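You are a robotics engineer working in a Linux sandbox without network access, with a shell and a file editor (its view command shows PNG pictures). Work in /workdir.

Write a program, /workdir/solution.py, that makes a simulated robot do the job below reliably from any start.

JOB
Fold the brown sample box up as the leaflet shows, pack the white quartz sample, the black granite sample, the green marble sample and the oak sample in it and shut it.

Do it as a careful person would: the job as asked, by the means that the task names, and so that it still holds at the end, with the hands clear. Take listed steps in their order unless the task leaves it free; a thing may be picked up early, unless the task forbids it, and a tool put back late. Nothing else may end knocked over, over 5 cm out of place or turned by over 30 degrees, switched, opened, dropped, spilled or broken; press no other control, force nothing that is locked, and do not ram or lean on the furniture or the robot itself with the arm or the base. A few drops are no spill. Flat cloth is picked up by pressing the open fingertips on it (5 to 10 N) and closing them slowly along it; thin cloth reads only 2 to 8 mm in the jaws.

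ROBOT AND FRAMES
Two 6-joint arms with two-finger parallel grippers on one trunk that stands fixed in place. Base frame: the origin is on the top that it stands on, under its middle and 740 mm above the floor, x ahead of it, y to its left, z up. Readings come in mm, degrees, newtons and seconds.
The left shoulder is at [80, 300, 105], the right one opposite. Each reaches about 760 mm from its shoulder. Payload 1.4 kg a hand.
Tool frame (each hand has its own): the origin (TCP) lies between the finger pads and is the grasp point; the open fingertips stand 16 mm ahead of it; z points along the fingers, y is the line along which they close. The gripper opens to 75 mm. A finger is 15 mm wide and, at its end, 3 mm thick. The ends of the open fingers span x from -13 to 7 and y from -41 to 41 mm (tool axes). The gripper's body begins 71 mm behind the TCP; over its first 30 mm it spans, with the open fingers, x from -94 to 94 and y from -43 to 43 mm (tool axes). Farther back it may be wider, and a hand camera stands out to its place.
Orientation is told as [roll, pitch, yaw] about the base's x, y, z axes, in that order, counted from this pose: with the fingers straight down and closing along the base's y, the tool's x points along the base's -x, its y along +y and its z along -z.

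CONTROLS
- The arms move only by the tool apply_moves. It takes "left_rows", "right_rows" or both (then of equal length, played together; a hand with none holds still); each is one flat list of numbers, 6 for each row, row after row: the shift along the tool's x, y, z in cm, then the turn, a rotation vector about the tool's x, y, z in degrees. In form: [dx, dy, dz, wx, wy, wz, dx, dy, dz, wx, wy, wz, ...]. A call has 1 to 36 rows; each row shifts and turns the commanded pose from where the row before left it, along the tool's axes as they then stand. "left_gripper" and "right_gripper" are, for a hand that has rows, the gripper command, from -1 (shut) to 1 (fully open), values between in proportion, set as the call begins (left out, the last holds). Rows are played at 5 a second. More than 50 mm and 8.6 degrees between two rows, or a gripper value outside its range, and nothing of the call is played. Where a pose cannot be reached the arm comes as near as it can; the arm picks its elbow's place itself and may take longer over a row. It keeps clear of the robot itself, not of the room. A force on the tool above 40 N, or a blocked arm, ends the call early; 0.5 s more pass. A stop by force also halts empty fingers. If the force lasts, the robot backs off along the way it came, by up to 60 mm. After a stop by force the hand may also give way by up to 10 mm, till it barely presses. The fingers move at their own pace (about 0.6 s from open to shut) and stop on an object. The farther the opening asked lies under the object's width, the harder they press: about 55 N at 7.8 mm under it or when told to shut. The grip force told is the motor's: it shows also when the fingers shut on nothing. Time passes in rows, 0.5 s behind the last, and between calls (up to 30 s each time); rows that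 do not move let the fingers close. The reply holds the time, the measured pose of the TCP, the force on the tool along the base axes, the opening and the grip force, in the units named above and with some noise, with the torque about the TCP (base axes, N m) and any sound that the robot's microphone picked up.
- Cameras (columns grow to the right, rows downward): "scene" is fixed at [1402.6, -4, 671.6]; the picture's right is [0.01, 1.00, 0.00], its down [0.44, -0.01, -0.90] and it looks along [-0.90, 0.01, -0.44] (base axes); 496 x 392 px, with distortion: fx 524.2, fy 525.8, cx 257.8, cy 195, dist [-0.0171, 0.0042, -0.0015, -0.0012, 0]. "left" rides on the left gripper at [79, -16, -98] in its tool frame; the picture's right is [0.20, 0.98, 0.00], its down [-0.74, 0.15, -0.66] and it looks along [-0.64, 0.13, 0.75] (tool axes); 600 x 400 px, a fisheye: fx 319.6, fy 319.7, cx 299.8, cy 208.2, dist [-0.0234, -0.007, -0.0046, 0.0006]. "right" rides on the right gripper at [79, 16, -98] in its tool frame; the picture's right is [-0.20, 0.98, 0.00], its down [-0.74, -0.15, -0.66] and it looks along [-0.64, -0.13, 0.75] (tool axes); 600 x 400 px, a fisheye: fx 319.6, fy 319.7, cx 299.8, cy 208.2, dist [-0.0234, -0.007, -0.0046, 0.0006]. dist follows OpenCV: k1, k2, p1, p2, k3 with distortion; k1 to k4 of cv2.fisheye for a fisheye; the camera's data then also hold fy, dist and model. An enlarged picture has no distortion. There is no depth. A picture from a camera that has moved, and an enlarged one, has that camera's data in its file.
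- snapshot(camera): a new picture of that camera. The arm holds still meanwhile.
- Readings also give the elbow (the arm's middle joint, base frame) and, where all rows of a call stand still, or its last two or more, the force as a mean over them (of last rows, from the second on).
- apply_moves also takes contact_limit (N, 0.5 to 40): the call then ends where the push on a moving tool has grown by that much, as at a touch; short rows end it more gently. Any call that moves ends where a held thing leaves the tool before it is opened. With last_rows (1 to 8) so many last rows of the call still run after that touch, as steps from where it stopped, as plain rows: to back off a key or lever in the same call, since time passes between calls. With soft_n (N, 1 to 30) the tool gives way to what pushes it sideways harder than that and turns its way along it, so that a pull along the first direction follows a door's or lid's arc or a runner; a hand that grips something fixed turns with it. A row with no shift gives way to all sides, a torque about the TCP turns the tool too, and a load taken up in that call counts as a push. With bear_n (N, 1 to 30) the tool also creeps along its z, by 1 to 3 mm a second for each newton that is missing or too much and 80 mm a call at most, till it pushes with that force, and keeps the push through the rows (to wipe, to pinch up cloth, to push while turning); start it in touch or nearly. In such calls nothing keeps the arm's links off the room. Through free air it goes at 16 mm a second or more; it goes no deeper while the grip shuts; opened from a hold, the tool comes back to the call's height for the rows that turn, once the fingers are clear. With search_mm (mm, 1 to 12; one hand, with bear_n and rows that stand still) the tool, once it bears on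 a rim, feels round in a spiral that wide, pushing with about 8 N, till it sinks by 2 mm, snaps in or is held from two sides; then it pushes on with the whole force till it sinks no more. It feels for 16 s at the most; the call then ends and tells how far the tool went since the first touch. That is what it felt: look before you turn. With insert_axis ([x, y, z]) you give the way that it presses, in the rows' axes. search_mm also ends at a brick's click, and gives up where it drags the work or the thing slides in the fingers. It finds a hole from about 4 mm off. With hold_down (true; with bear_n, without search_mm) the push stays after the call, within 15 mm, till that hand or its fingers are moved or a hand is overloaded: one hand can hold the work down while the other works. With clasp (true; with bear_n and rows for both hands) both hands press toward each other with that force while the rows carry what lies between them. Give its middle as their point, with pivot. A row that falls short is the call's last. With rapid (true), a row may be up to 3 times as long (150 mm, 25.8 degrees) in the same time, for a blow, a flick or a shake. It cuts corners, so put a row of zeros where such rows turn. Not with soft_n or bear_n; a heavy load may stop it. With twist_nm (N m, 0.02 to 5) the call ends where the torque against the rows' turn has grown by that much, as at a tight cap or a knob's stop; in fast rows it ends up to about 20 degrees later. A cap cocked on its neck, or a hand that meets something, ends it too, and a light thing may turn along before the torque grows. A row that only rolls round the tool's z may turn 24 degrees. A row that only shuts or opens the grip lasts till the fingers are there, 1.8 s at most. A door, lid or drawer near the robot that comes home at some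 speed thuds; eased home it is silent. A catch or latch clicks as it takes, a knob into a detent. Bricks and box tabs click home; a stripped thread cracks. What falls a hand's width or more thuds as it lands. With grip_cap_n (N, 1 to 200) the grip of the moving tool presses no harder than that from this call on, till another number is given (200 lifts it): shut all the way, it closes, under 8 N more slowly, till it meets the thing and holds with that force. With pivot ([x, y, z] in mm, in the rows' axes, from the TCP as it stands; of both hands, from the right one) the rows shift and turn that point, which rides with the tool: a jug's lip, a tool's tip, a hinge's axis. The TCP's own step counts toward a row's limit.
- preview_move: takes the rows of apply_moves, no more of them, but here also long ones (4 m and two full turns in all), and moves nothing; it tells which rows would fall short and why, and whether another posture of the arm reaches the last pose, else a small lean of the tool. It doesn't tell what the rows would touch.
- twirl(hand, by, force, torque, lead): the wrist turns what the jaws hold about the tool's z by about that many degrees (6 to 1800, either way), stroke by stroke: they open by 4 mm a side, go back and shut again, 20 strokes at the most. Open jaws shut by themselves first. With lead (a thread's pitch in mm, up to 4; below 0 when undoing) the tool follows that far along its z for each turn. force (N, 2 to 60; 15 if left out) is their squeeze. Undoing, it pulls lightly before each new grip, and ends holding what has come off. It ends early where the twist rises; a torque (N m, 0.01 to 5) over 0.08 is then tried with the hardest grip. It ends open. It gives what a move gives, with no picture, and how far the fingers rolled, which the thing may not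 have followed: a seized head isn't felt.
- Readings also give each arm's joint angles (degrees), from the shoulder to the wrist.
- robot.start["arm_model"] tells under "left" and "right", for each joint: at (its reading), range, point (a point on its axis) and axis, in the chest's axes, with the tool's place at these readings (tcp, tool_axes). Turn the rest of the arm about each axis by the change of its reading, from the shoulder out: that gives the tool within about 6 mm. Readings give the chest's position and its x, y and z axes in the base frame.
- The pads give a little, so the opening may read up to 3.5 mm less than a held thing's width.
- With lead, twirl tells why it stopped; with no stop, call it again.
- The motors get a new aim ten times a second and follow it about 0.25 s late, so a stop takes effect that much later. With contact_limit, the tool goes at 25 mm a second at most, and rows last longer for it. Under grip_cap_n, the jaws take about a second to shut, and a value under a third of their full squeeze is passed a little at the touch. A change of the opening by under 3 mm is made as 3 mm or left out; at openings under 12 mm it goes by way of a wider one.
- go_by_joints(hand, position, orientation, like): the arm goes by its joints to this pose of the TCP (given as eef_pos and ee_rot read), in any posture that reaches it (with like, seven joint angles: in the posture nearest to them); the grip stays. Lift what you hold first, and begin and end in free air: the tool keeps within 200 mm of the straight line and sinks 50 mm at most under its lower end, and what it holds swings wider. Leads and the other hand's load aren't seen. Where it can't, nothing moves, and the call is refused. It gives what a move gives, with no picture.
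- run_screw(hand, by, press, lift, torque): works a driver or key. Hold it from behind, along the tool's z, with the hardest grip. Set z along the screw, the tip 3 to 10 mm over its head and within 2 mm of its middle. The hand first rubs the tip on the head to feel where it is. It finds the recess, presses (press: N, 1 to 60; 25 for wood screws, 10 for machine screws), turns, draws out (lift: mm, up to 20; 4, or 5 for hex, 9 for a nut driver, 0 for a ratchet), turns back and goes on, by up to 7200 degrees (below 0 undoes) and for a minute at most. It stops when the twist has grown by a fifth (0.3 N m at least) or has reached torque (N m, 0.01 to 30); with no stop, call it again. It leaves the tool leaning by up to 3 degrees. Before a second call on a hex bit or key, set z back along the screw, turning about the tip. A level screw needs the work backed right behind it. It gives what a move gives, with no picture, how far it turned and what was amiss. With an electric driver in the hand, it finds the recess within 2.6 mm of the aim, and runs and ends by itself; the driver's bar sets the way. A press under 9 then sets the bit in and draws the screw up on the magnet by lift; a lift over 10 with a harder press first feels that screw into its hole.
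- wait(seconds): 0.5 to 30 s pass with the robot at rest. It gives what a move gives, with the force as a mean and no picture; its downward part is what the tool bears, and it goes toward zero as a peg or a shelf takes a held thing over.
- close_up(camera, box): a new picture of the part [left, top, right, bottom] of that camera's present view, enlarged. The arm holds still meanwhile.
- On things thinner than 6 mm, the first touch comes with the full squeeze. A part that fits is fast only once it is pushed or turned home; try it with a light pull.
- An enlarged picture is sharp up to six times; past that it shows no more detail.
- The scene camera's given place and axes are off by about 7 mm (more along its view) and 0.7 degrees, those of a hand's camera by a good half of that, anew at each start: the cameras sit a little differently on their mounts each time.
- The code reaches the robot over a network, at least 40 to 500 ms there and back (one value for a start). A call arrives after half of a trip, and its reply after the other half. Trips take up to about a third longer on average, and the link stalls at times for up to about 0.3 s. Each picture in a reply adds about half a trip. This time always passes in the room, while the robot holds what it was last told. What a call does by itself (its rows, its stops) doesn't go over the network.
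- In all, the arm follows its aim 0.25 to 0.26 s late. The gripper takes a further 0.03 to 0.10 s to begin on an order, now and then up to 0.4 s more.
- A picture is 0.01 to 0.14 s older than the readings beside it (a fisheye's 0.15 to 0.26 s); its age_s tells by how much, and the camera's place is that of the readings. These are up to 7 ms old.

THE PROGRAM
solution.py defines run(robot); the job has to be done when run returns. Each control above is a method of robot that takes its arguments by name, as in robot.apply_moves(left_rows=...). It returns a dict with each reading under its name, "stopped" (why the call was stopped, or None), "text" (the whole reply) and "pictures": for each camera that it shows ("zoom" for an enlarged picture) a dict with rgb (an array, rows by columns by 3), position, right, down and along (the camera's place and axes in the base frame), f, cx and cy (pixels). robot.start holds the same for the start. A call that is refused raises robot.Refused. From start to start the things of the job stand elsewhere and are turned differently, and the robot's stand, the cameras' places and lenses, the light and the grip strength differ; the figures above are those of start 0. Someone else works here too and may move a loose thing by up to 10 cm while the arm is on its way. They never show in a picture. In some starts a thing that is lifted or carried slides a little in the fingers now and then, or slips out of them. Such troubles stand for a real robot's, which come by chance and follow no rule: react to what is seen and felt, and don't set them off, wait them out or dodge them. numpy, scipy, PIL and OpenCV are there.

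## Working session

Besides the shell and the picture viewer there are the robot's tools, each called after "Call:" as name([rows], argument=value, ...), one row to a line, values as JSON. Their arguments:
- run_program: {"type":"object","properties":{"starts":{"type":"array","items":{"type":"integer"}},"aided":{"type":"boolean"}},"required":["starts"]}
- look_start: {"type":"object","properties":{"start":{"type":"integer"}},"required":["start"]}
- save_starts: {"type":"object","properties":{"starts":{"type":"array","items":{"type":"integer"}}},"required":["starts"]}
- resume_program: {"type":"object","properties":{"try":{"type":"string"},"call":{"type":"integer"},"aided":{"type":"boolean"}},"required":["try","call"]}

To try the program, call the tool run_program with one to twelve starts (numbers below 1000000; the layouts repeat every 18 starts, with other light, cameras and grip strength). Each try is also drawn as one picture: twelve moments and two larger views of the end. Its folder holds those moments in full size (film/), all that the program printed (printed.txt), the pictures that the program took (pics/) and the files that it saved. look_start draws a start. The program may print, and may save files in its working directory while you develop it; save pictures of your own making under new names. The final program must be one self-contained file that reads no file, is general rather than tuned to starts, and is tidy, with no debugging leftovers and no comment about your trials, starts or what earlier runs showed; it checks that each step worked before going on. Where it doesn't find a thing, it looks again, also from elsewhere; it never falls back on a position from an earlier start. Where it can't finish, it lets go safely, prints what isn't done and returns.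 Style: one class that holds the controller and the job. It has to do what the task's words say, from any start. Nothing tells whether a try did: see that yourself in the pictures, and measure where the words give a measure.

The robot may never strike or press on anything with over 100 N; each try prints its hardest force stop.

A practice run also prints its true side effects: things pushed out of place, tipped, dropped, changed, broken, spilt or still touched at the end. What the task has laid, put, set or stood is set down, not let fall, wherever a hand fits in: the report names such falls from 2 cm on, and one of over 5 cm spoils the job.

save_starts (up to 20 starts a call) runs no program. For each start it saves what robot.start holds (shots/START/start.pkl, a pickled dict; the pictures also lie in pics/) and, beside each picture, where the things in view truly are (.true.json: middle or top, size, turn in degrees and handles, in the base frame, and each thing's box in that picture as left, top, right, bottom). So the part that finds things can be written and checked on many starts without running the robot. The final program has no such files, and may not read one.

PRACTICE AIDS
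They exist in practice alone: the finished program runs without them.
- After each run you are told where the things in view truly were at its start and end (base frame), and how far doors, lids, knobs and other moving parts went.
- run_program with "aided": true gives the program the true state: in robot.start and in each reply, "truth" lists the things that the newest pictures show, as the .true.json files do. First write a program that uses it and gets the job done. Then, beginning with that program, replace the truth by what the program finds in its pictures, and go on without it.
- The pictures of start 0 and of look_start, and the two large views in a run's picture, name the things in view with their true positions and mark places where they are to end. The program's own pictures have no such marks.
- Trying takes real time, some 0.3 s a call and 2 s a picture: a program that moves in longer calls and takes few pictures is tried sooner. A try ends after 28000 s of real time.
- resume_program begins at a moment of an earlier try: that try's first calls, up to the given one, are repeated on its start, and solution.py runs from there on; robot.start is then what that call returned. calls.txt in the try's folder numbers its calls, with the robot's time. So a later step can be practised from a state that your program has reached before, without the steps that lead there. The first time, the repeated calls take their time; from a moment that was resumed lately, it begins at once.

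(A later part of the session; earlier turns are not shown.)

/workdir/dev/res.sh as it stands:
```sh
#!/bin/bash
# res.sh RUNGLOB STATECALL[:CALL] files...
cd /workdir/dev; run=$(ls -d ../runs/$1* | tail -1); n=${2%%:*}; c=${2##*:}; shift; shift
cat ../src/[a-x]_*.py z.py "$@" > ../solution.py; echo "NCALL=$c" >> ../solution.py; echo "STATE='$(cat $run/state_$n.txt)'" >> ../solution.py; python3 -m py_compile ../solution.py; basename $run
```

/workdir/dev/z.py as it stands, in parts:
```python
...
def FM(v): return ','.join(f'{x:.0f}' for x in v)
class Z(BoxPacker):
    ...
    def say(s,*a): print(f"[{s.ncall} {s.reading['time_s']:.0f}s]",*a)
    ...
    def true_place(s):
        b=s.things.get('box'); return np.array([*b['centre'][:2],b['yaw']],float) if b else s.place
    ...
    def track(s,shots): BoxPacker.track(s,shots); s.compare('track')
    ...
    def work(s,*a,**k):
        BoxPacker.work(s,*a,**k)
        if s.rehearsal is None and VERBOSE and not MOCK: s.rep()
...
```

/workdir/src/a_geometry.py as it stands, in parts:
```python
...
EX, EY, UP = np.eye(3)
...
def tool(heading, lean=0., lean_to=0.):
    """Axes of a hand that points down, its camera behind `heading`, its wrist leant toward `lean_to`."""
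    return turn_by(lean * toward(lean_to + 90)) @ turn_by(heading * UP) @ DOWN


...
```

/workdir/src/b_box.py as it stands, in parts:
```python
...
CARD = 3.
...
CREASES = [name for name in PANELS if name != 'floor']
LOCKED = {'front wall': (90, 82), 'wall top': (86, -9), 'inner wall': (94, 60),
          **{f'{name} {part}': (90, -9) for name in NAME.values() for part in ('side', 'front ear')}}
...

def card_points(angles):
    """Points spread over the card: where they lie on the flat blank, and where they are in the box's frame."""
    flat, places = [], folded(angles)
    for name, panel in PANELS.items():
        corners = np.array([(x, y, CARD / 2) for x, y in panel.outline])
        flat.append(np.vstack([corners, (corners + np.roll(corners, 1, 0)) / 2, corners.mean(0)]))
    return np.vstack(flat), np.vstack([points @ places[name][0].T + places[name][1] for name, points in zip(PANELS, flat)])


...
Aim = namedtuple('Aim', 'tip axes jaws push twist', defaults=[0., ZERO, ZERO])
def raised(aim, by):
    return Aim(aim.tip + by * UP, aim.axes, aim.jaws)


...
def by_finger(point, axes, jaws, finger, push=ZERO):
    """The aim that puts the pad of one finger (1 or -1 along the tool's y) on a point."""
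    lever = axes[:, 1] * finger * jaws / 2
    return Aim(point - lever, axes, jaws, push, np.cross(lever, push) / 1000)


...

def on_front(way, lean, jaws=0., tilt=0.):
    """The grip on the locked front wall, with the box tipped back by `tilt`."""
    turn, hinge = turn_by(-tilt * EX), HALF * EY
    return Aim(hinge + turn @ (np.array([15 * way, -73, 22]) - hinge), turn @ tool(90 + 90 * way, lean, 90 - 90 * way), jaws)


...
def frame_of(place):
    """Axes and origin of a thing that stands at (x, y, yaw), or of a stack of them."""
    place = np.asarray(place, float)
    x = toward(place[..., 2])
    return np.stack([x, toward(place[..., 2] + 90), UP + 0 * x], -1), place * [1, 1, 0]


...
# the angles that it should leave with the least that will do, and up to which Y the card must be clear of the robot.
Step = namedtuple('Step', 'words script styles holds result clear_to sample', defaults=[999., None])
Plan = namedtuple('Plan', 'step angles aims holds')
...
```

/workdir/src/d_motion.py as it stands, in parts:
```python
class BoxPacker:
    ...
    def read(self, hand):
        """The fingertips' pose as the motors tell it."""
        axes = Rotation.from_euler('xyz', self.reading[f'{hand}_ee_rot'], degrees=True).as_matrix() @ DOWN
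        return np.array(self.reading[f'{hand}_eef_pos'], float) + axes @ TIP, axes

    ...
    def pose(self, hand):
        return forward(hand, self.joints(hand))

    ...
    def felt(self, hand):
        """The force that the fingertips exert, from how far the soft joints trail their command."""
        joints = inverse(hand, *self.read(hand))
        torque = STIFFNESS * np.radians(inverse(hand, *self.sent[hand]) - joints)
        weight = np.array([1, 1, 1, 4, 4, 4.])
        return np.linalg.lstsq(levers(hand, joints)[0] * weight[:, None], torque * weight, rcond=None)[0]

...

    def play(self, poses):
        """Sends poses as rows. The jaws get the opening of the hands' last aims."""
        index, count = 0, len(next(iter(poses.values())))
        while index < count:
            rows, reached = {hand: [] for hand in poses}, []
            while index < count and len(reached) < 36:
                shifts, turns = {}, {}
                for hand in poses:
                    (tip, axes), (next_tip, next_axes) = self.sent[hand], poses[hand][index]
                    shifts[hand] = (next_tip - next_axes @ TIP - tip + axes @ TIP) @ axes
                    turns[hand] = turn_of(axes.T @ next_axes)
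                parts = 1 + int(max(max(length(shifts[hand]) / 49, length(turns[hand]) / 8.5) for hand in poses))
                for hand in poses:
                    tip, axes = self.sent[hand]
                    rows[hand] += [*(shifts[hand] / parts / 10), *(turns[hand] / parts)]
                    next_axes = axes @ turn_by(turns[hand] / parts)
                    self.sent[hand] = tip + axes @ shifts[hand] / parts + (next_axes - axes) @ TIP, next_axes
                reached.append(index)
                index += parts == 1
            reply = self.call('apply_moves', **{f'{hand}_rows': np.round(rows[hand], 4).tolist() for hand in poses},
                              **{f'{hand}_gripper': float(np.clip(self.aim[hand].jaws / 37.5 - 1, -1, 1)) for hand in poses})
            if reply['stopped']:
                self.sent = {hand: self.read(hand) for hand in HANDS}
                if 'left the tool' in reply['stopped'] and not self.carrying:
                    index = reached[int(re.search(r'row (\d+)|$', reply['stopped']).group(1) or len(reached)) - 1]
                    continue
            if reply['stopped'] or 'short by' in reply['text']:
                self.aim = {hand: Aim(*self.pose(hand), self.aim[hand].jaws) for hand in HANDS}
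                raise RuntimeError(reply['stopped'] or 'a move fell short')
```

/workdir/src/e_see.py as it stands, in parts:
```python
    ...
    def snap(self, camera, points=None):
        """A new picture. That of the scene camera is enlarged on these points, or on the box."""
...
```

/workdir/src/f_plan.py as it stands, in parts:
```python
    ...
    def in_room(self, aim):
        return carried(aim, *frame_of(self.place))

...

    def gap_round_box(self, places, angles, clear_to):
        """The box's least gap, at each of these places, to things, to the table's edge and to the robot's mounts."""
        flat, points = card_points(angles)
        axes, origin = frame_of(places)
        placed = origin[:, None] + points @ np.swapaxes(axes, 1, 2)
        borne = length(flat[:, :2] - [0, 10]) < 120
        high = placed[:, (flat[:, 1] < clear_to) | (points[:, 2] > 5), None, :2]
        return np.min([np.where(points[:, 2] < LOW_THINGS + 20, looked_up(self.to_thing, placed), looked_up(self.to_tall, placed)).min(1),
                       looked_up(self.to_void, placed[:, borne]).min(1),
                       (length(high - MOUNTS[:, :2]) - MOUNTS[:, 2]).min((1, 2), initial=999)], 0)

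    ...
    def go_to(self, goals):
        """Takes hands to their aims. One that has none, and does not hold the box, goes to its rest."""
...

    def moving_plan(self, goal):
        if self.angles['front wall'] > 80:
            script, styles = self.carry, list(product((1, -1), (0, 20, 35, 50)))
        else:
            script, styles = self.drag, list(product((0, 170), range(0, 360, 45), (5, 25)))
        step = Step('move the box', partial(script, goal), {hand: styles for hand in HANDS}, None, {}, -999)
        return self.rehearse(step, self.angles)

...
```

View /workdir/pics/tmp.png

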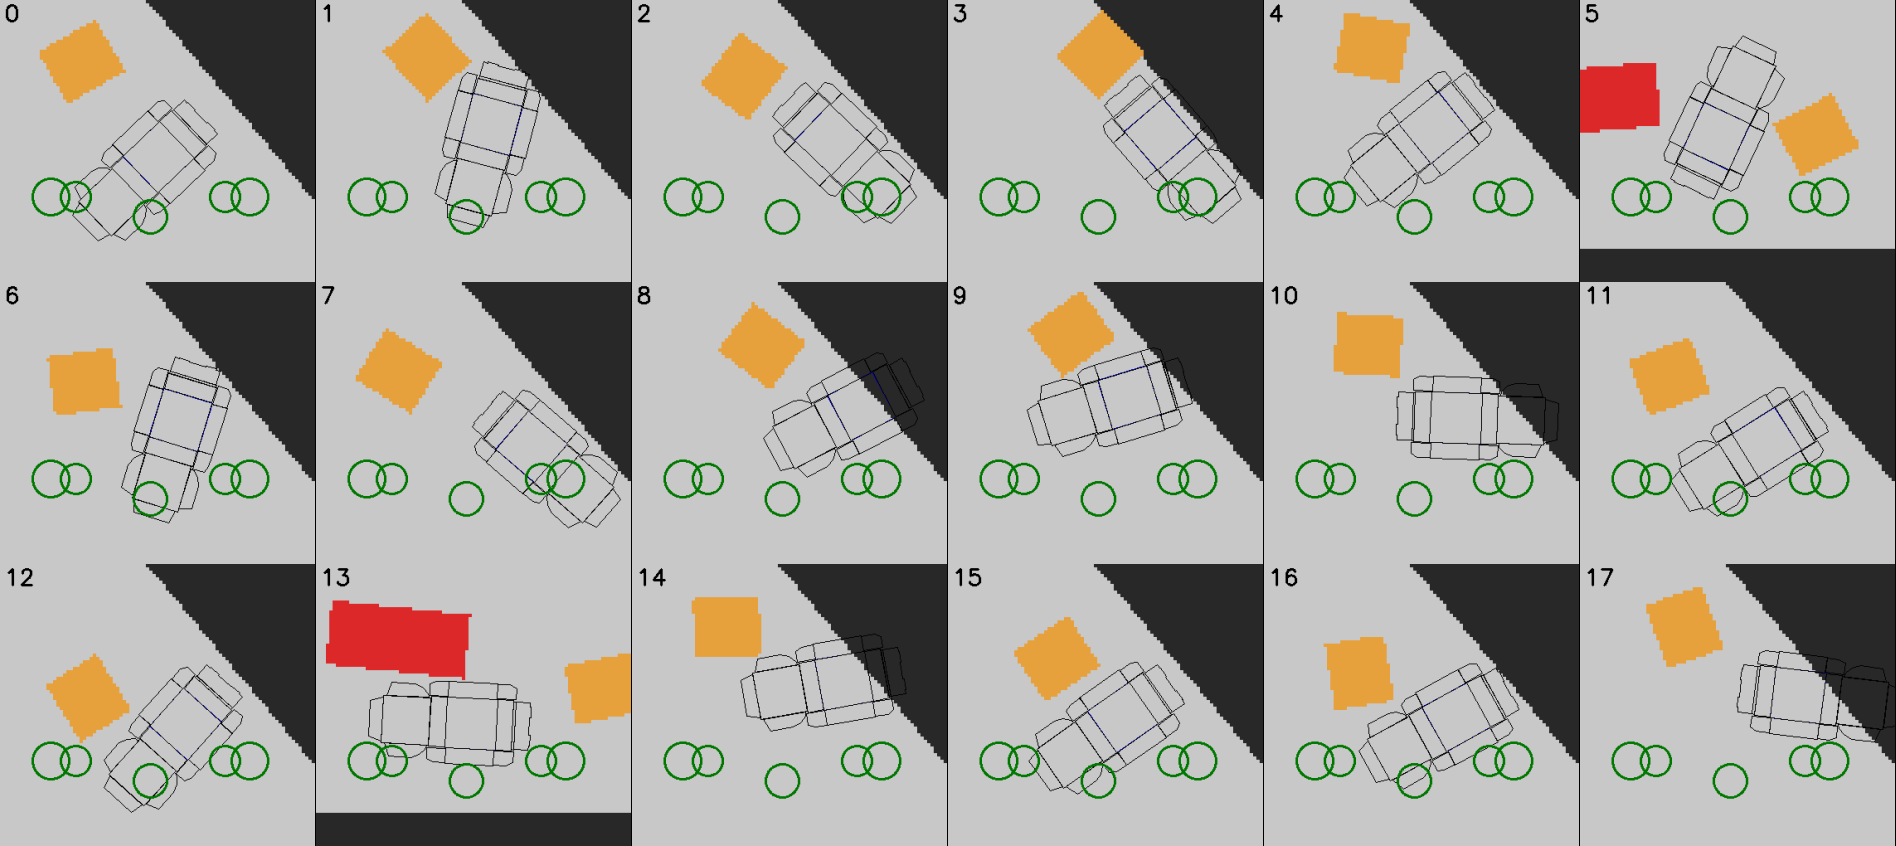

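```bash
cd /workdir; ls runs/061_start9/state*; cat > dev/e40.py <<'EOF'
VERBOSE=False
def get_ready(s):
    Z0.get_ready(s); s.worker='right'; s.place=s.true_place(); sign=-1
    s.go_to({'right':s.in_room(Aim(np.array([0,0,80.]),tool(0,10,180),60.))}); s.track([s.snap('scene'),s.snap('right')])
    for name,axes,jaws,finger,force in (('vertical closed',tool(0,0,0),0,0,5),('lean 25 -x closed',tool(0,25,180),0,0,5),('lean 12 +x closed',tool(0,12,0),0,0,5),
        ('lean y 20 open, pad side',tool(0,20,-90),50,1,5),('lean y 20 closed',tool(0,20,-90),0,0,5),('lean 40 -x closed',tool(0,40,180),0,0,5),('lean 25 -x open',tool(0,25,180),60,0,5),('lean 25 -x closed light',tool(0,25,180),0,0,2.5)):
      try:
        if finger: finger=-np.sign(axes[2,1])
        t=by_finger(np.array([0,0,CARD]),axes,jaws,finger); s.place=s.true_place()
        s.work(raised(t,40)); s.work(raised(t,15),raised(t,6),t,t._replace(push=-force*UP),still=2)
        for k in range(2):
            p0,b0=s.pose('right')[0],s.true_place(); B=frame_of(b0)[0]
            s.work(t._replace(tip=t.tip+(k==0)*sign*50*EX,push=-force*UP),mm=8,still=2)
            s.say(name,'hand',FM((s.pose('right')[0]-p0)@B),'box',FM((s.true_place()-b0)@B),'F',s.felt('right')@B)
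        s.work(raised(t,40))
      except RuntimeError as e: s.say(name,e)
    raise SystemExit
Z0=Z
class Z(Z0): get_ready=get_ready
EOF
dev/res.sh 061_start9 29 e40.py
```

```text
runs/061_start9/state_144.txt
runs/061_start9/state_259.txt
runs/061_start9/state_286.txt
runs/061_start9/state_29.txt
runs/061_start9/state_396.txt
runs/061_start9/state_501.txt
runs/061_start9/state_606.txt
runs/061_start9/state_714.txt
061_start9
```

Call:
resume_program(try="061_start9", call=29, aided=true)

```text
start 9: the program ran to its end; ended at 159 s after 43 calls; force stops 0; side effects: none; picture: runs/077_start9/film.png
truly, at the start (base frame, mm): brown sample box middle [307.0, -93.0, 2.0], turned 17.0 degrees; white quartz sample middle [560.0, 67.0, 14.0], turned -148.0 degrees; brown sample box inside top [307.0, -91.0, 3.0], turned 17.0 degrees; black granite sample middle [439.0, 97.0, 14.0], turned -148.0 degrees; green marble sample middle [495.0, 20.0, 14.0], turned -140.0 degrees; oak sample middle [503.0, 144.0, 14.0], turned -147.0 degrees; brown sample box inner wall middle [353.0, -241.0, 2.0], turned to 0.0 degrees (shut 90.0, open 0.0); brown sample box wall top middle [345.0, -216.0, 2.0], turned to -0.0 degrees (shut 90.0, open 0.0); brown sample box front wall middle [337.0, -189.0, 2.0], turned to -0.0 degrees (shut 90.0, open 0.0); brown sample box right front ear middle [434.0, -161.0, 2.0], turned to -0.0 degrees (shut 90.0, open 0.0); brown sample box left front ear middle [242.0, -221.0, 2.0], turned to -0.0 degrees (shut 90.0, open 0.0); brown sample box right lid wing middle [335.0, 124.0, 2.0], turned to 0.0 degrees (shut 90.0, open 0.0); brown sample box lid flap middle [223.0, 181.0, 2.0], turned to 0.0 degrees (shut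 90.0, open 0.0); brown sample box right side middle [404.0, -63.0, 2.0], turned to -0.0 degrees (shut 90.0, open 0.0); red t-shirt middle [184.0, 425.0, 34.0], its own corners (two of the hem, then the upper outer ends) [[221.0, 431.0, 1.0], [173.0, 397.0, 1.0], [140.0, 336.0, 1.0], [189.0, 491.0, 1.0]], the middle of its top edge [157.0, 403.0, 60.0], 17% lying open; blue sample tray middle [499.0, 82.0, 6.0], turned -144.0 degrees
truly, at the end (base frame, mm): brown sample box middle [233.0, -111.0, 2.0], turned 10.0 degrees; white quartz sample middle [560.0, 67.0, 14.0], turned -148.0 degrees; brown sample box inside top [233.0, -109.0, 3.0], turned 10.0 degrees; black granite sample middle [439.0, 97.0, 14.0], turned -148.0 degrees; green marble sample middle [495.0, 20.0, 14.0], turned -140.0 degrees; oak sample middle [503.0, 144.0, 14.0], turned -147.0 degrees; brown sample box left side middle [134.0, -128.0, 2.0], turned to 0.2 degrees (shut 90.0, open 0.0); brown sample box front wall middle [250.0, -210.0, 2.0], turned to -0.0 degrees (shut 90.0, open 0.0); brown sample box back wall middle [217.0, -12.0, 2.0], turned to 0.0 degrees (shut 90.0, open 0.0); brown sample box right side middle [333.0, -94.0, 2.0], turned to 0.3 degrees (shut 90.0, open 0.0); brown sample box wall top middle [255.0, -237.0, 2.0], turned to 0.0 degrees (shut 90.0, open 0.0); brown sample box left back ear middle [118.0, -29.0, 2.0], turned to 0.2 degrees (shut 90.0, open 0.0); brown sample box left front ear middle [151.0, -229.0, 2.0], turned to 0.0 degrees (shut 90.0, open 0.0); brown sample box right back ear middle [316.0, 4.0, 2.0], turned to 0.2 degrees (shut 90.0, open 0.0); brown sample box right front ear middle [349.0, -195.0, 2.0], turned to 0.0 degrees (shut 90.0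, open 0.0); brown sample box inner wall middle [259.0, -264.0, 2.0], turned to 0.0 degrees (shut 90.0, open 0.0)
truly, parts that move: brown sample box inner wall turns from 90 (shut) to 0 (open) degrees: 0 at the start, 0 to 0 on the way, 0 at the end; brown sample box wall top turns from 90 (shut) to 0 (open) degrees: -0 at the start, -0 to -0 on the way, 0 at the end; brown sample box front wall turns from 90 (shut) to 0 (open) degrees: -0 at the start, -0 to -0 on the way, -0 at the end; brown sample box right front ear turns from 90 (shut) to 0 (open) degrees: -0 at the start, -0 to -0 on the way, 0 at the end; brown sample box left front ear turns from 90 (shut) to 0 (open) degrees: -0 at the start, -0 to -0 on the way, 0 at the end; brown sample box right lid wing turns from 90 (shut) to 0 (open) degrees: 0 at the start, 0 to 0 on the way, 0 at the end; brown sample box lid flap turns from 90 (shut) to 0 (open) degrees: 0 at the start, 0 to 0 on the way, 0 at the end; brown sample box right side turns from 90 (shut) to 0 (open) degrees: -0 at the start, -0 to 0.3 on the way, 0.3 at the end
[32 82s] track at 307,-93,17 err -2,0,-0 s0.40/344 r0.38/222
[35 89s] vertical closed hand -34,3,1 box -16,1,-1 F [-1.7  0.  -4.4]
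[36 92s] vertical closed hand 18,-4,-1 box 10,-2,1 F [ 1.8 -0.2 -4. ]
[40 99s] lean 25 -x closed hand -40,1,1 box -22,-2,-2 F [-1.4  0.1 -4.8]
[41 101s] lean 25 -x closed hand 12,-3,-2 box 9,1,0 F [  6.7   0.5 -14.8]
[45 109s] lean 12 +x closed hand -26,4,0 box -20,1,0 F [-3.1  0.3 -6.8]
[46 111s] lean 12 +x closed hand 15,-5,-0 box 9,-1,0 F [ 1.5 -0.3 -3.6]
[50 118s] lean y 20 open, pad side hand -34,1,1 box -26,-0,-2 F [-1.8  1.1 -5.5]
[51 121s] lean y 20 open, pad side hand 11,-3,-2 box 6,-0,1 F [ 2.6  0.6 -5.1]
[55 127s] lean y 20 closed hand -33,2,1 box -26,1,-2 F [-1.9  0.3 -4.9]
[56 130s] lean y 20 closed hand 13,-2,-1 box 8,0,0 F [ 2.2  0.2 -5.1]
[60 137s] lean 40 -x closed hand -43,3,1 box -31,-1,-2 F [-1.6 -0.1 -5.6]
[61 140s] lean 40 -x closed hand 37,2,-1 box 33,5,1 F [  7.6   1.5 -15. ]
[65 147s] lean 25 -x open hand -38,2,1 box -25,-1,-2 F [-1.6  0.2 -5.4]
[66 149s] lean 25 -x open hand 15,-4,-2 box 11,0,1 F [  6.8   1.  -15.9]
[70 155s] lean 25 -x closed light hand -40,3,1 box -21,0,-2 F [-0.9  0.2 -4.2]
[71 158s] lean 25 -x closed light hand 24,-1,-2 box 18,1,0 F [  5.7   0.7 -11.8]
[72 159s] END cpu 2
```

```bash
cd /workdir; grep -A9 -E "DO fold the .* ear" runs/061_start0/printed.txt | grep -vE "measure|track|^--|STEP" | cut -c1-120 | head -60; grep -hE "DO fold the .* ear|inspect.*E [0-9]" runs/061_start[369]/printed.txt | cut -c1-110
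```

```text
[105 270s] DO fold the left front ear in  right (-1,) room 40 hold 35,20,2 z-31,-31,-90
[113 291s]    -139,-111,81 e-1,0,1 F0,0,-1 op55 H-0,-0,-13 | | box 6,-3,1
[114 296s]    -94,-89,32 e-6,-33,2 F2,8,-3 op55 H-1,-2,-15 | LS=96 LFE=29 | box 6,9,-2
[115 298s]    -84,-64,30 e-18,-23,0 F4,6,-3 op24 H-1,-2,-15 | FW=-3 LS=105 LFE=16 | box 6,9,-2
[116 300s]    -76,-56,77 e-3,-2,-3 F0,0,2 op44 H-1,-2,-15 | FW=0 LS=80 LFE=12 | box 7,9,-2
[120 308s] inspect at 285,-63,47 err -6,-1,-1 s0.57/365 r0.50/284 LFE 12/12
[120 308s] DO fold the left front ear in  right (-1,) room 40 hold 35,20,2 z-0,-44,-90
[128 328s]    -131,-115,80 e-1,-0,-0 F0,0,0 op54 H-0,-1,-13 | | box 5,-3,1
[129 332s]    -92,-54,29 e-5,2,-1 F-1,1,0 op54 H0,-1,-13 | LS=77 LFE=149 | box 5,-3,1
[130 334s]    -70,-44,29 e-3,-3,-1 F0,1,0 op24 H-0,-1,-13 | LS=86 LFE=152 | box 5,-3,1
[131 336s]    -75,-55,77 e-2,-1,-3 F-0,-0,2 op45 H-0,-1,-13 | LS=71 LFE=83 | box 5,-3,1
[135 344s] inspect at 285,-63,47 err -6,-2,-1 s0.55/360 r0.47/310 LFE 84/83
[135 344s] DO fold the left back ear in  right (1,) room 5 hold 35,-20,2 z-44,0,-90
[143 366s]    -138,111,79 e-1,-0,-1 F-0,0,1 op54 H-0,0,-12 | | box 5,-2,1
[144 372s]    -93,54,29 e-6,-1,-1 F-0,-1,0 op55 H-0,1,-12 | LS=76 LBE=151 | box 5,-3,1
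[145 374s]    -70,43,28 e-3,2,-2 F0,-0,1 op24 H-0,0,-11 | LS=86 LBE=155 | box 5,-3,1
[146 376s]    -74,42,29 e2,3,-1 F-0,-0,1 op8 H-0,0,-11 | LS=90 LBE=172 | box 5,-3,1
[147 378s]    -75,54,77 e-2,-0,-3 F-0,0,2 op45 H-0,0,-11 | LS=73 LBE=94 | box 5,-3,1
[151 386s] DO fold the right front ear in  right (1,) room 34 hold -35,20,2 z-0,-44,-90
[159 410s]    136,-128,77 e-1,1,-3 F-0,0,1 op55 H0,-1,-13 | LBE=91 | box 5,-3,1
[160 415s]    72,-76,39 e-16,-3,9 F4,1,-4 op55 H-0,-1,-13 | RFE=99 | box 6,-2,1
[161 417s]    67,-67,33 e1,-8,3 F-0,1,-1 op24 H0,-1,-13 | RS=92 RFE=130 | box 6,-2,1
[162 419s]    72,-74,76 e-1,-2,-4 F-0,1,2 op45 H0,-1,-13 | RS=80 RFE=67 | box 6,-2,1
[166 427s] inspect at 285,-64,47 err -5,-1,-1 s0.60/347 r0.40/228 RFE 69/67
[166 427s] DO fold the right back ear in  left (-1,) room 40 hold -35,-20,2 z44,-0,-90
[174 445s]    137,130,80 e0,1,-0 F0,0,0 op54 H-0,0,-11 | | box 5,-2,1
[175 450s]    78,85,36 e-9,12,6 F3,-2,-3 op55 H-2,1,-9 | RS=88 RBE=68 | box 10,-8,-5
[176 452s]    61,75,35 e-6,15,5 F2,-2,-2 op24 H-2,1,-8 | RS=92 RBE=79 | box 11,-10,-7
[177 454s]    62,73,38 e-14,15,8 F2,-2,-3 op6 H-3,1,-8 | | box 13,-10,-8
[178 457s]    73,74,75 e0,2,-5 F0,-0,3 op45 H-3,1,-8 | RS=80 RBE=42 | box 13,-10,-8
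[182 466s] DO fold the right back ear in  left (-1,) room 35 hold -35,-20,2 z44,-0,-90
[190 489s]    109,134,80 e1,0,-0 F-0,0,0 op55 H1,-0,-12 | | box 6,-1,0
[191 493s]    90,67,32 e2,-6,2 F1,-0,-1 op55 H0,0,-12 | RS=73 RBE=129 | box 6,-1,0
[192 495s]    71,65,32 e5,6,2 F-1,-1,-1 op24 H1,-0,-12 | RS=82 RBE=139 | box 6,-1,0
[193 497s]    77,64,32 e2,7,2 F-1,-1,-1 op6 H1,-0,-12 | RS=88 RBE=172 | box 6,-1,0
[194 499s]    74,75,76 e1,2,-4 F-0,-0,2 op44 H1,-0,-12 | RS=80 RBE=93 | box 6,-1,0
[540 1412s] DO fold the left back ear in  right (1,) room 18 hold 35,-20,2 z-31,-31,-90
[545 1432s] ['right hand out of reach, approached as far as the arm can: row 24 (row 24: the arm would meet the other ar
Trying to fold the left back ear in: a move fell short.
[552 1444s] inspect at 280,88,39 err -3,-3,-1 s0.51/363 r0.48/242 LBE 81/80
[552 1444s] DO fold the left side up  right (1,) room 15 hold 25,0,2 z-44,-44,-79
```

```bash
cd /workdir; grep -A19 -E "DO fold the .* side" runs/061_start0/printed.txt | grep -vE "measure|track|^--|STEP" | cut -c1-110 | head -36;  grep -hA12 -E "DO fold the .* side" runs/061_start[369]/printed.txt | grep -vE "measure|track|^--|STEP" | cut -c1-110 | awk 'NR%11==1 || NR%11>4' | head -30
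```

```text
[53 149s] DO fold the left side up  right (1,) room 27 hold 25,0,2 z-44,-44,-79
[61 169s]    -113,-1,66 e-1,-1,-1 F0,0,0 op40 H-1,-0,-15 | | box 5,-3,0
[62 171s]    -111,-1,1 e1,-1,5 F1,1,-5 op40 H-1,-0,-15 | | box 5,-3,0
[63 173s]    -98,-3,2 e2,-3,-1 F15,0,-5 op41 H-9,-0,-15 | | box 5,-3,0
[64 175s]    -96,-3,13 e3,-3,-1 F15,0,1 op41 H-9,-0,-15 | LS=16 | box 6,-3,0
[65 177s]    15,-19,46 e107,-19,21 F4,1,-3 op40 H-7,0,-14 | LS=8 | box 2,-2,0
[66 179s]    -109,-1,16 e2,-1,1 F-0,0,-0 op40 H1,0,-14 | | box 1,-2,0
[67 180s]    -111,-1,4 e1,-1,2 F1,1,-2 op40 H1,0,-14 | | box 1,-2,0
[68 182s]    -105,-2,4 e-2,-2,-1 F7,0,-2 op41 H-2,0,-14 | | box 1,-2,0
[69 183s]    -103,-2,4 e-2,-2,-1 F12,1,-3 op41 H-5,1,-14 | | box 1,-2,0
[70 185s]    -92,-3,24 e5,-3,2 F12,1,-1 op41 H-6,0,-14 | LS=35 | box 4,-1,1
[71 187s]    -57,-3,41 e31,-3,8 F6,-0,-2 op40 H-5,0,-14 | LS=88 | box 4,-1,1
[72 188s]    -52,-3,40 e28,-3,2 F3,-1,1 op40 H-3,0,-14 | LS=97 | box 4,-1,1
[73 191s]    -37,-2,34 e3,-2,1 F5,1,-3 op17 H-2,0,-14 | LS=135 | box 4,-1,1
[75 202s]    -99,-1,80 e-1,-1,-1 F-0,-0,0 op16 H0,-0,-15 | LS=80 | box 4,-1,1
[79 209s] inspect at 290,-71,50 err -5,-2,-1 s0.61/397 r0.50/345 LS 78/80
[79 209s] DO fold the right side up  left (-1,) room 15 hold -25,0,2 z62,-0,-79
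[87 229s]    112,2,67 e0,2,1 F-0,-0,-0 op40 H2,-0,-17 | LS=76 | box 7,-4,1
[88 231s]    111,-0,1 e-1,-0,5 F-0,0,-2 op40 H1,-0,-16 | | box 7,-4,1
[89 233s]    98,1,2 e-3,1,-1 F-15,-0,-6 op41 H11,-0,-17 | | box 7,-4,1
[90 234s]    97,1,10 e-2,1,-4 F-15,-0,2 op41 H11,0,-16 | RS=12 | box 7,-4,1
[91 236s]    95,1,12 e3,1,-14 F-16,-0,0 op41 H11,-0,-17 | RS=18 | box 7,-4,1
[92 238s]    112,1,13 e1,1,-3 F-0,-0,1 op40 H1,-0,-16 | RS=5 | box 7,-4,1
[93 240s]    112,1,4 e-0,1,2 F-0,0,-1 op40 H1,-0,-16 | | box 7,-4,1
[94 241s]    101,1,5 e-2,1,-0 F-6,-0,-2 op40 H4,0,-15 | | box 7,-4,1
[95 243s]    98,1,5 e-2,1,0 F-11,-0,-2 op41 H8,-0,-17 | | box 7,-4,1
[96 245s]    95,1,19 e-2,1,-4 F-12,-0,2 op41 H9,-0,-17 | RS=23 | box 7,-4,1
[97 246s]    87,1,32 e-2,1,-2 F-9,-0,-1 op41 H7,-0,-16 | RS=44 | box 7,-4,1
[98 248s]    74,1,41 e-6,1,3 F-6,0,-3 op40 H6,-0,-17 | RS=66 | box 7,-4,1
[99 251s]    39,1,33 e-1,1,0 F-4,0,-2 op16 H3,0,-15 | RS=135 | box 7,-4,1
[101 262s]    98,-0,80 e-0,-0,-1 F0,0,0 op16 H1,-0,-16 | RS=80 | box 7,-4,1
[105 270s] inspect at 292,-70,50 err -6,-2,-1 s0.58/361 l0.43/323 RS 78/80
[284 724s] DO fold the left side up  right (-1,) room 21 hold 25,0,2 z-44,0,-90
[292 750s]    -116,-1,79 e-3,-1,-1 F0,0,0 op16 H-1,0,-16 | FW=62 LFE=86 RFE=87 | box 5,0,0
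[293 751s]    -116,-0,30 e-2,-0,-0 F-0,-0,0 op16 H-1,0,-16 | | box 5,0,0
[294 755s]    -86,-3,34 e-47,-3,3 F11,-1,-7 op15 H-4,0,-16 | LS=92 LFE=89 | box 5,0,0
[247 542s] DO fold the left side up  right (1,) room 32 hold 25,0,2 z-44,44,-79
[258 568s]    -96,-2,12 e3,-2,-3 F15,1,2 op41 H-11,1,-16 | LS=13 | box 4,1,-0
[259 569s]    -91,-2,24 e2,-2,-3 F15,1,-3 op41 H-11,1,-16 | LS=30 | box 4,1,-0
[260 571s]    -112,0,17 e-1,0,-1 F0,-0,0 op40 H-3,1,-17 | LS=10 | box 4,1,-0
[261 573s]    -112,1,5 e-0,1,2 F0,-0,-1 op40 H-3,1,-17 | | box 4,1,-0
[262 574s]    -98,1,6 e5,1,-0 F5,0,-2 op41 H-6,1,-17 | | box 4,1,-0
[263 576s]    -96,1,6 e5,1,0 F10,0,-2 op41 H-8,1,-16 | | box 4,1,-0
[259 569s] DO fold the left side up  right (1,) room 6 hold 25,0,2 z-44,-44,-79
[271 596s]    -96,-2,15 e3,-2,-0 F15,1,0 op41 H-10,-0,-16 | LS=17 | box 4,-2,0
[272 598s]    -89,-2,27 e4,-2,0 F15,1,-5 op41 H-10,-0,-16 | LS=37 | box 4,-2,0
[273 600s]    -112,2,18 e-0,2,1 F0,0,-1 op40 H-1,1,-16 | LS=14 | box 4,-2,0
[274 601s]    -113,2,5 e-1,2,2 F1,1,-3 op40 H-1,1,-16 | | box 4,-2,0
[275 602s]    -99,-1,6 e4,-1,-0 F5,0,-1 op41 H-4,1,-15 | LS=10 | box 4,-2,0
[276 604s]    -97,-1,6 e4,-1,1 F11,1,-1 op41 H-7,0,-16 | | box 4,-2,0
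```

```bash
cd /workdir; cp -r src src_0900; python3 - <<'EOF'
import re
def sub(path, old, new, count=1):
    t=open(path).read(); assert old in t, (path, old[:60]); open(path,'w').write(t.replace(old,new,count))
def between(path, start, end, new):
    t=open(path).read(); i=t.index(start); j=t.index(end,i) if end else len(t); open(path,'w').write(t[:i]+new+t[j:])
import glob
A=[f for f in sorted(glob.glob('src/*.py'))]
def where(text):
    r=[f for f in A if text in open(f).read()]; assert len(r)==1,(text,r); return r[0]
print({k:where(k) for k in ('def on_front','Step = namedtuple','LOCKED = ','def card_points','def gap_round_box','def moving_plan','def play')})
EOF
grep -n "MATCH\|^PLACE\|^ANGLES\|^FIRST_DOUBTS\|^ERRORS\|^JOLT" src/c_pictures.py; grep -n "def looks_like" -A8 src/c_pictures.py; grep -n "def viewpoints" -A14 src/c_pictures.py; wc -l src/*
```

```text
{'def on_front': 'src/b_box.py', 'Step = namedtuple': 'src/b_box.py', 'LOCKED = ': 'src/b_box.py', 'def card_points': 'src/b_box.py', 'def gap_round_box': 'src/f_plan.py', 'def moving_plan': 'src/f_plan.py', 'def play': 'src/d_motion.py'}
11:MATCH = .2                                                    # the least share of its lines that a picture of the box shows
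16:ERRORS = {'left': slice(0, 6), 'right': slice(6, 12), 'scene': slice(12, 18)}
17:PLACE, ANGLES, JOLT = slice(18, 21), slice(21, 21 + len(CREASES)), slice(-6, None)
18:FIRST_DOUBTS = np.r_[[1.5, 1, 1, 1.5, 2, 2.5] * 2, 7, 7, 7, .7, .7, .7, 15, 15, 4, [.3] * len(CREASES), .7, .7, .7, .3, .3, .3]
69:def looks_like(shares, name, packed):
70-    """Whether a block with these shares of each colour can be this sample."""
71-    shares = {other: share for other, share in zip(SLOTS, shares) if other not in packed}
72-    return max(shares.values()) <= max(shares[name], .2)
73-
74-
75-def woody(warmth, yellow, red):
76-    """Which pixels show wood or card, by their warmth against that of the best lit wood."""
77-    return ((warmth > -.14) | (yellow > .62) & (warmth > -.6)) & (red < .45)
170:def viewpoints(hand, target):
171-    """Aims from which a hand's camera shows a point above its fingers."""
172-    axes = np.array([tool(heading, lean, azimuth_of(FOOT[hand] - target)) for heading in range(0, 360, 30) for lean in (0, 15, 30)])
173-    return stacked([Aim(target - turn @ [82 - .34 * far, -16 * SIDE[hand], .94 * far - 114], turn, 75.) for turn in axes for far in (215, 265)])
  208 src/a_geometry.py
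  257 src/b_box.py
  173 src/c_pictures.py
  112 src/d_motion.py
  319 src/e_see.py
  216 src/f_plan.py
  250 src/g_fold.py
  198 src/h_job.py
 1733 total
```

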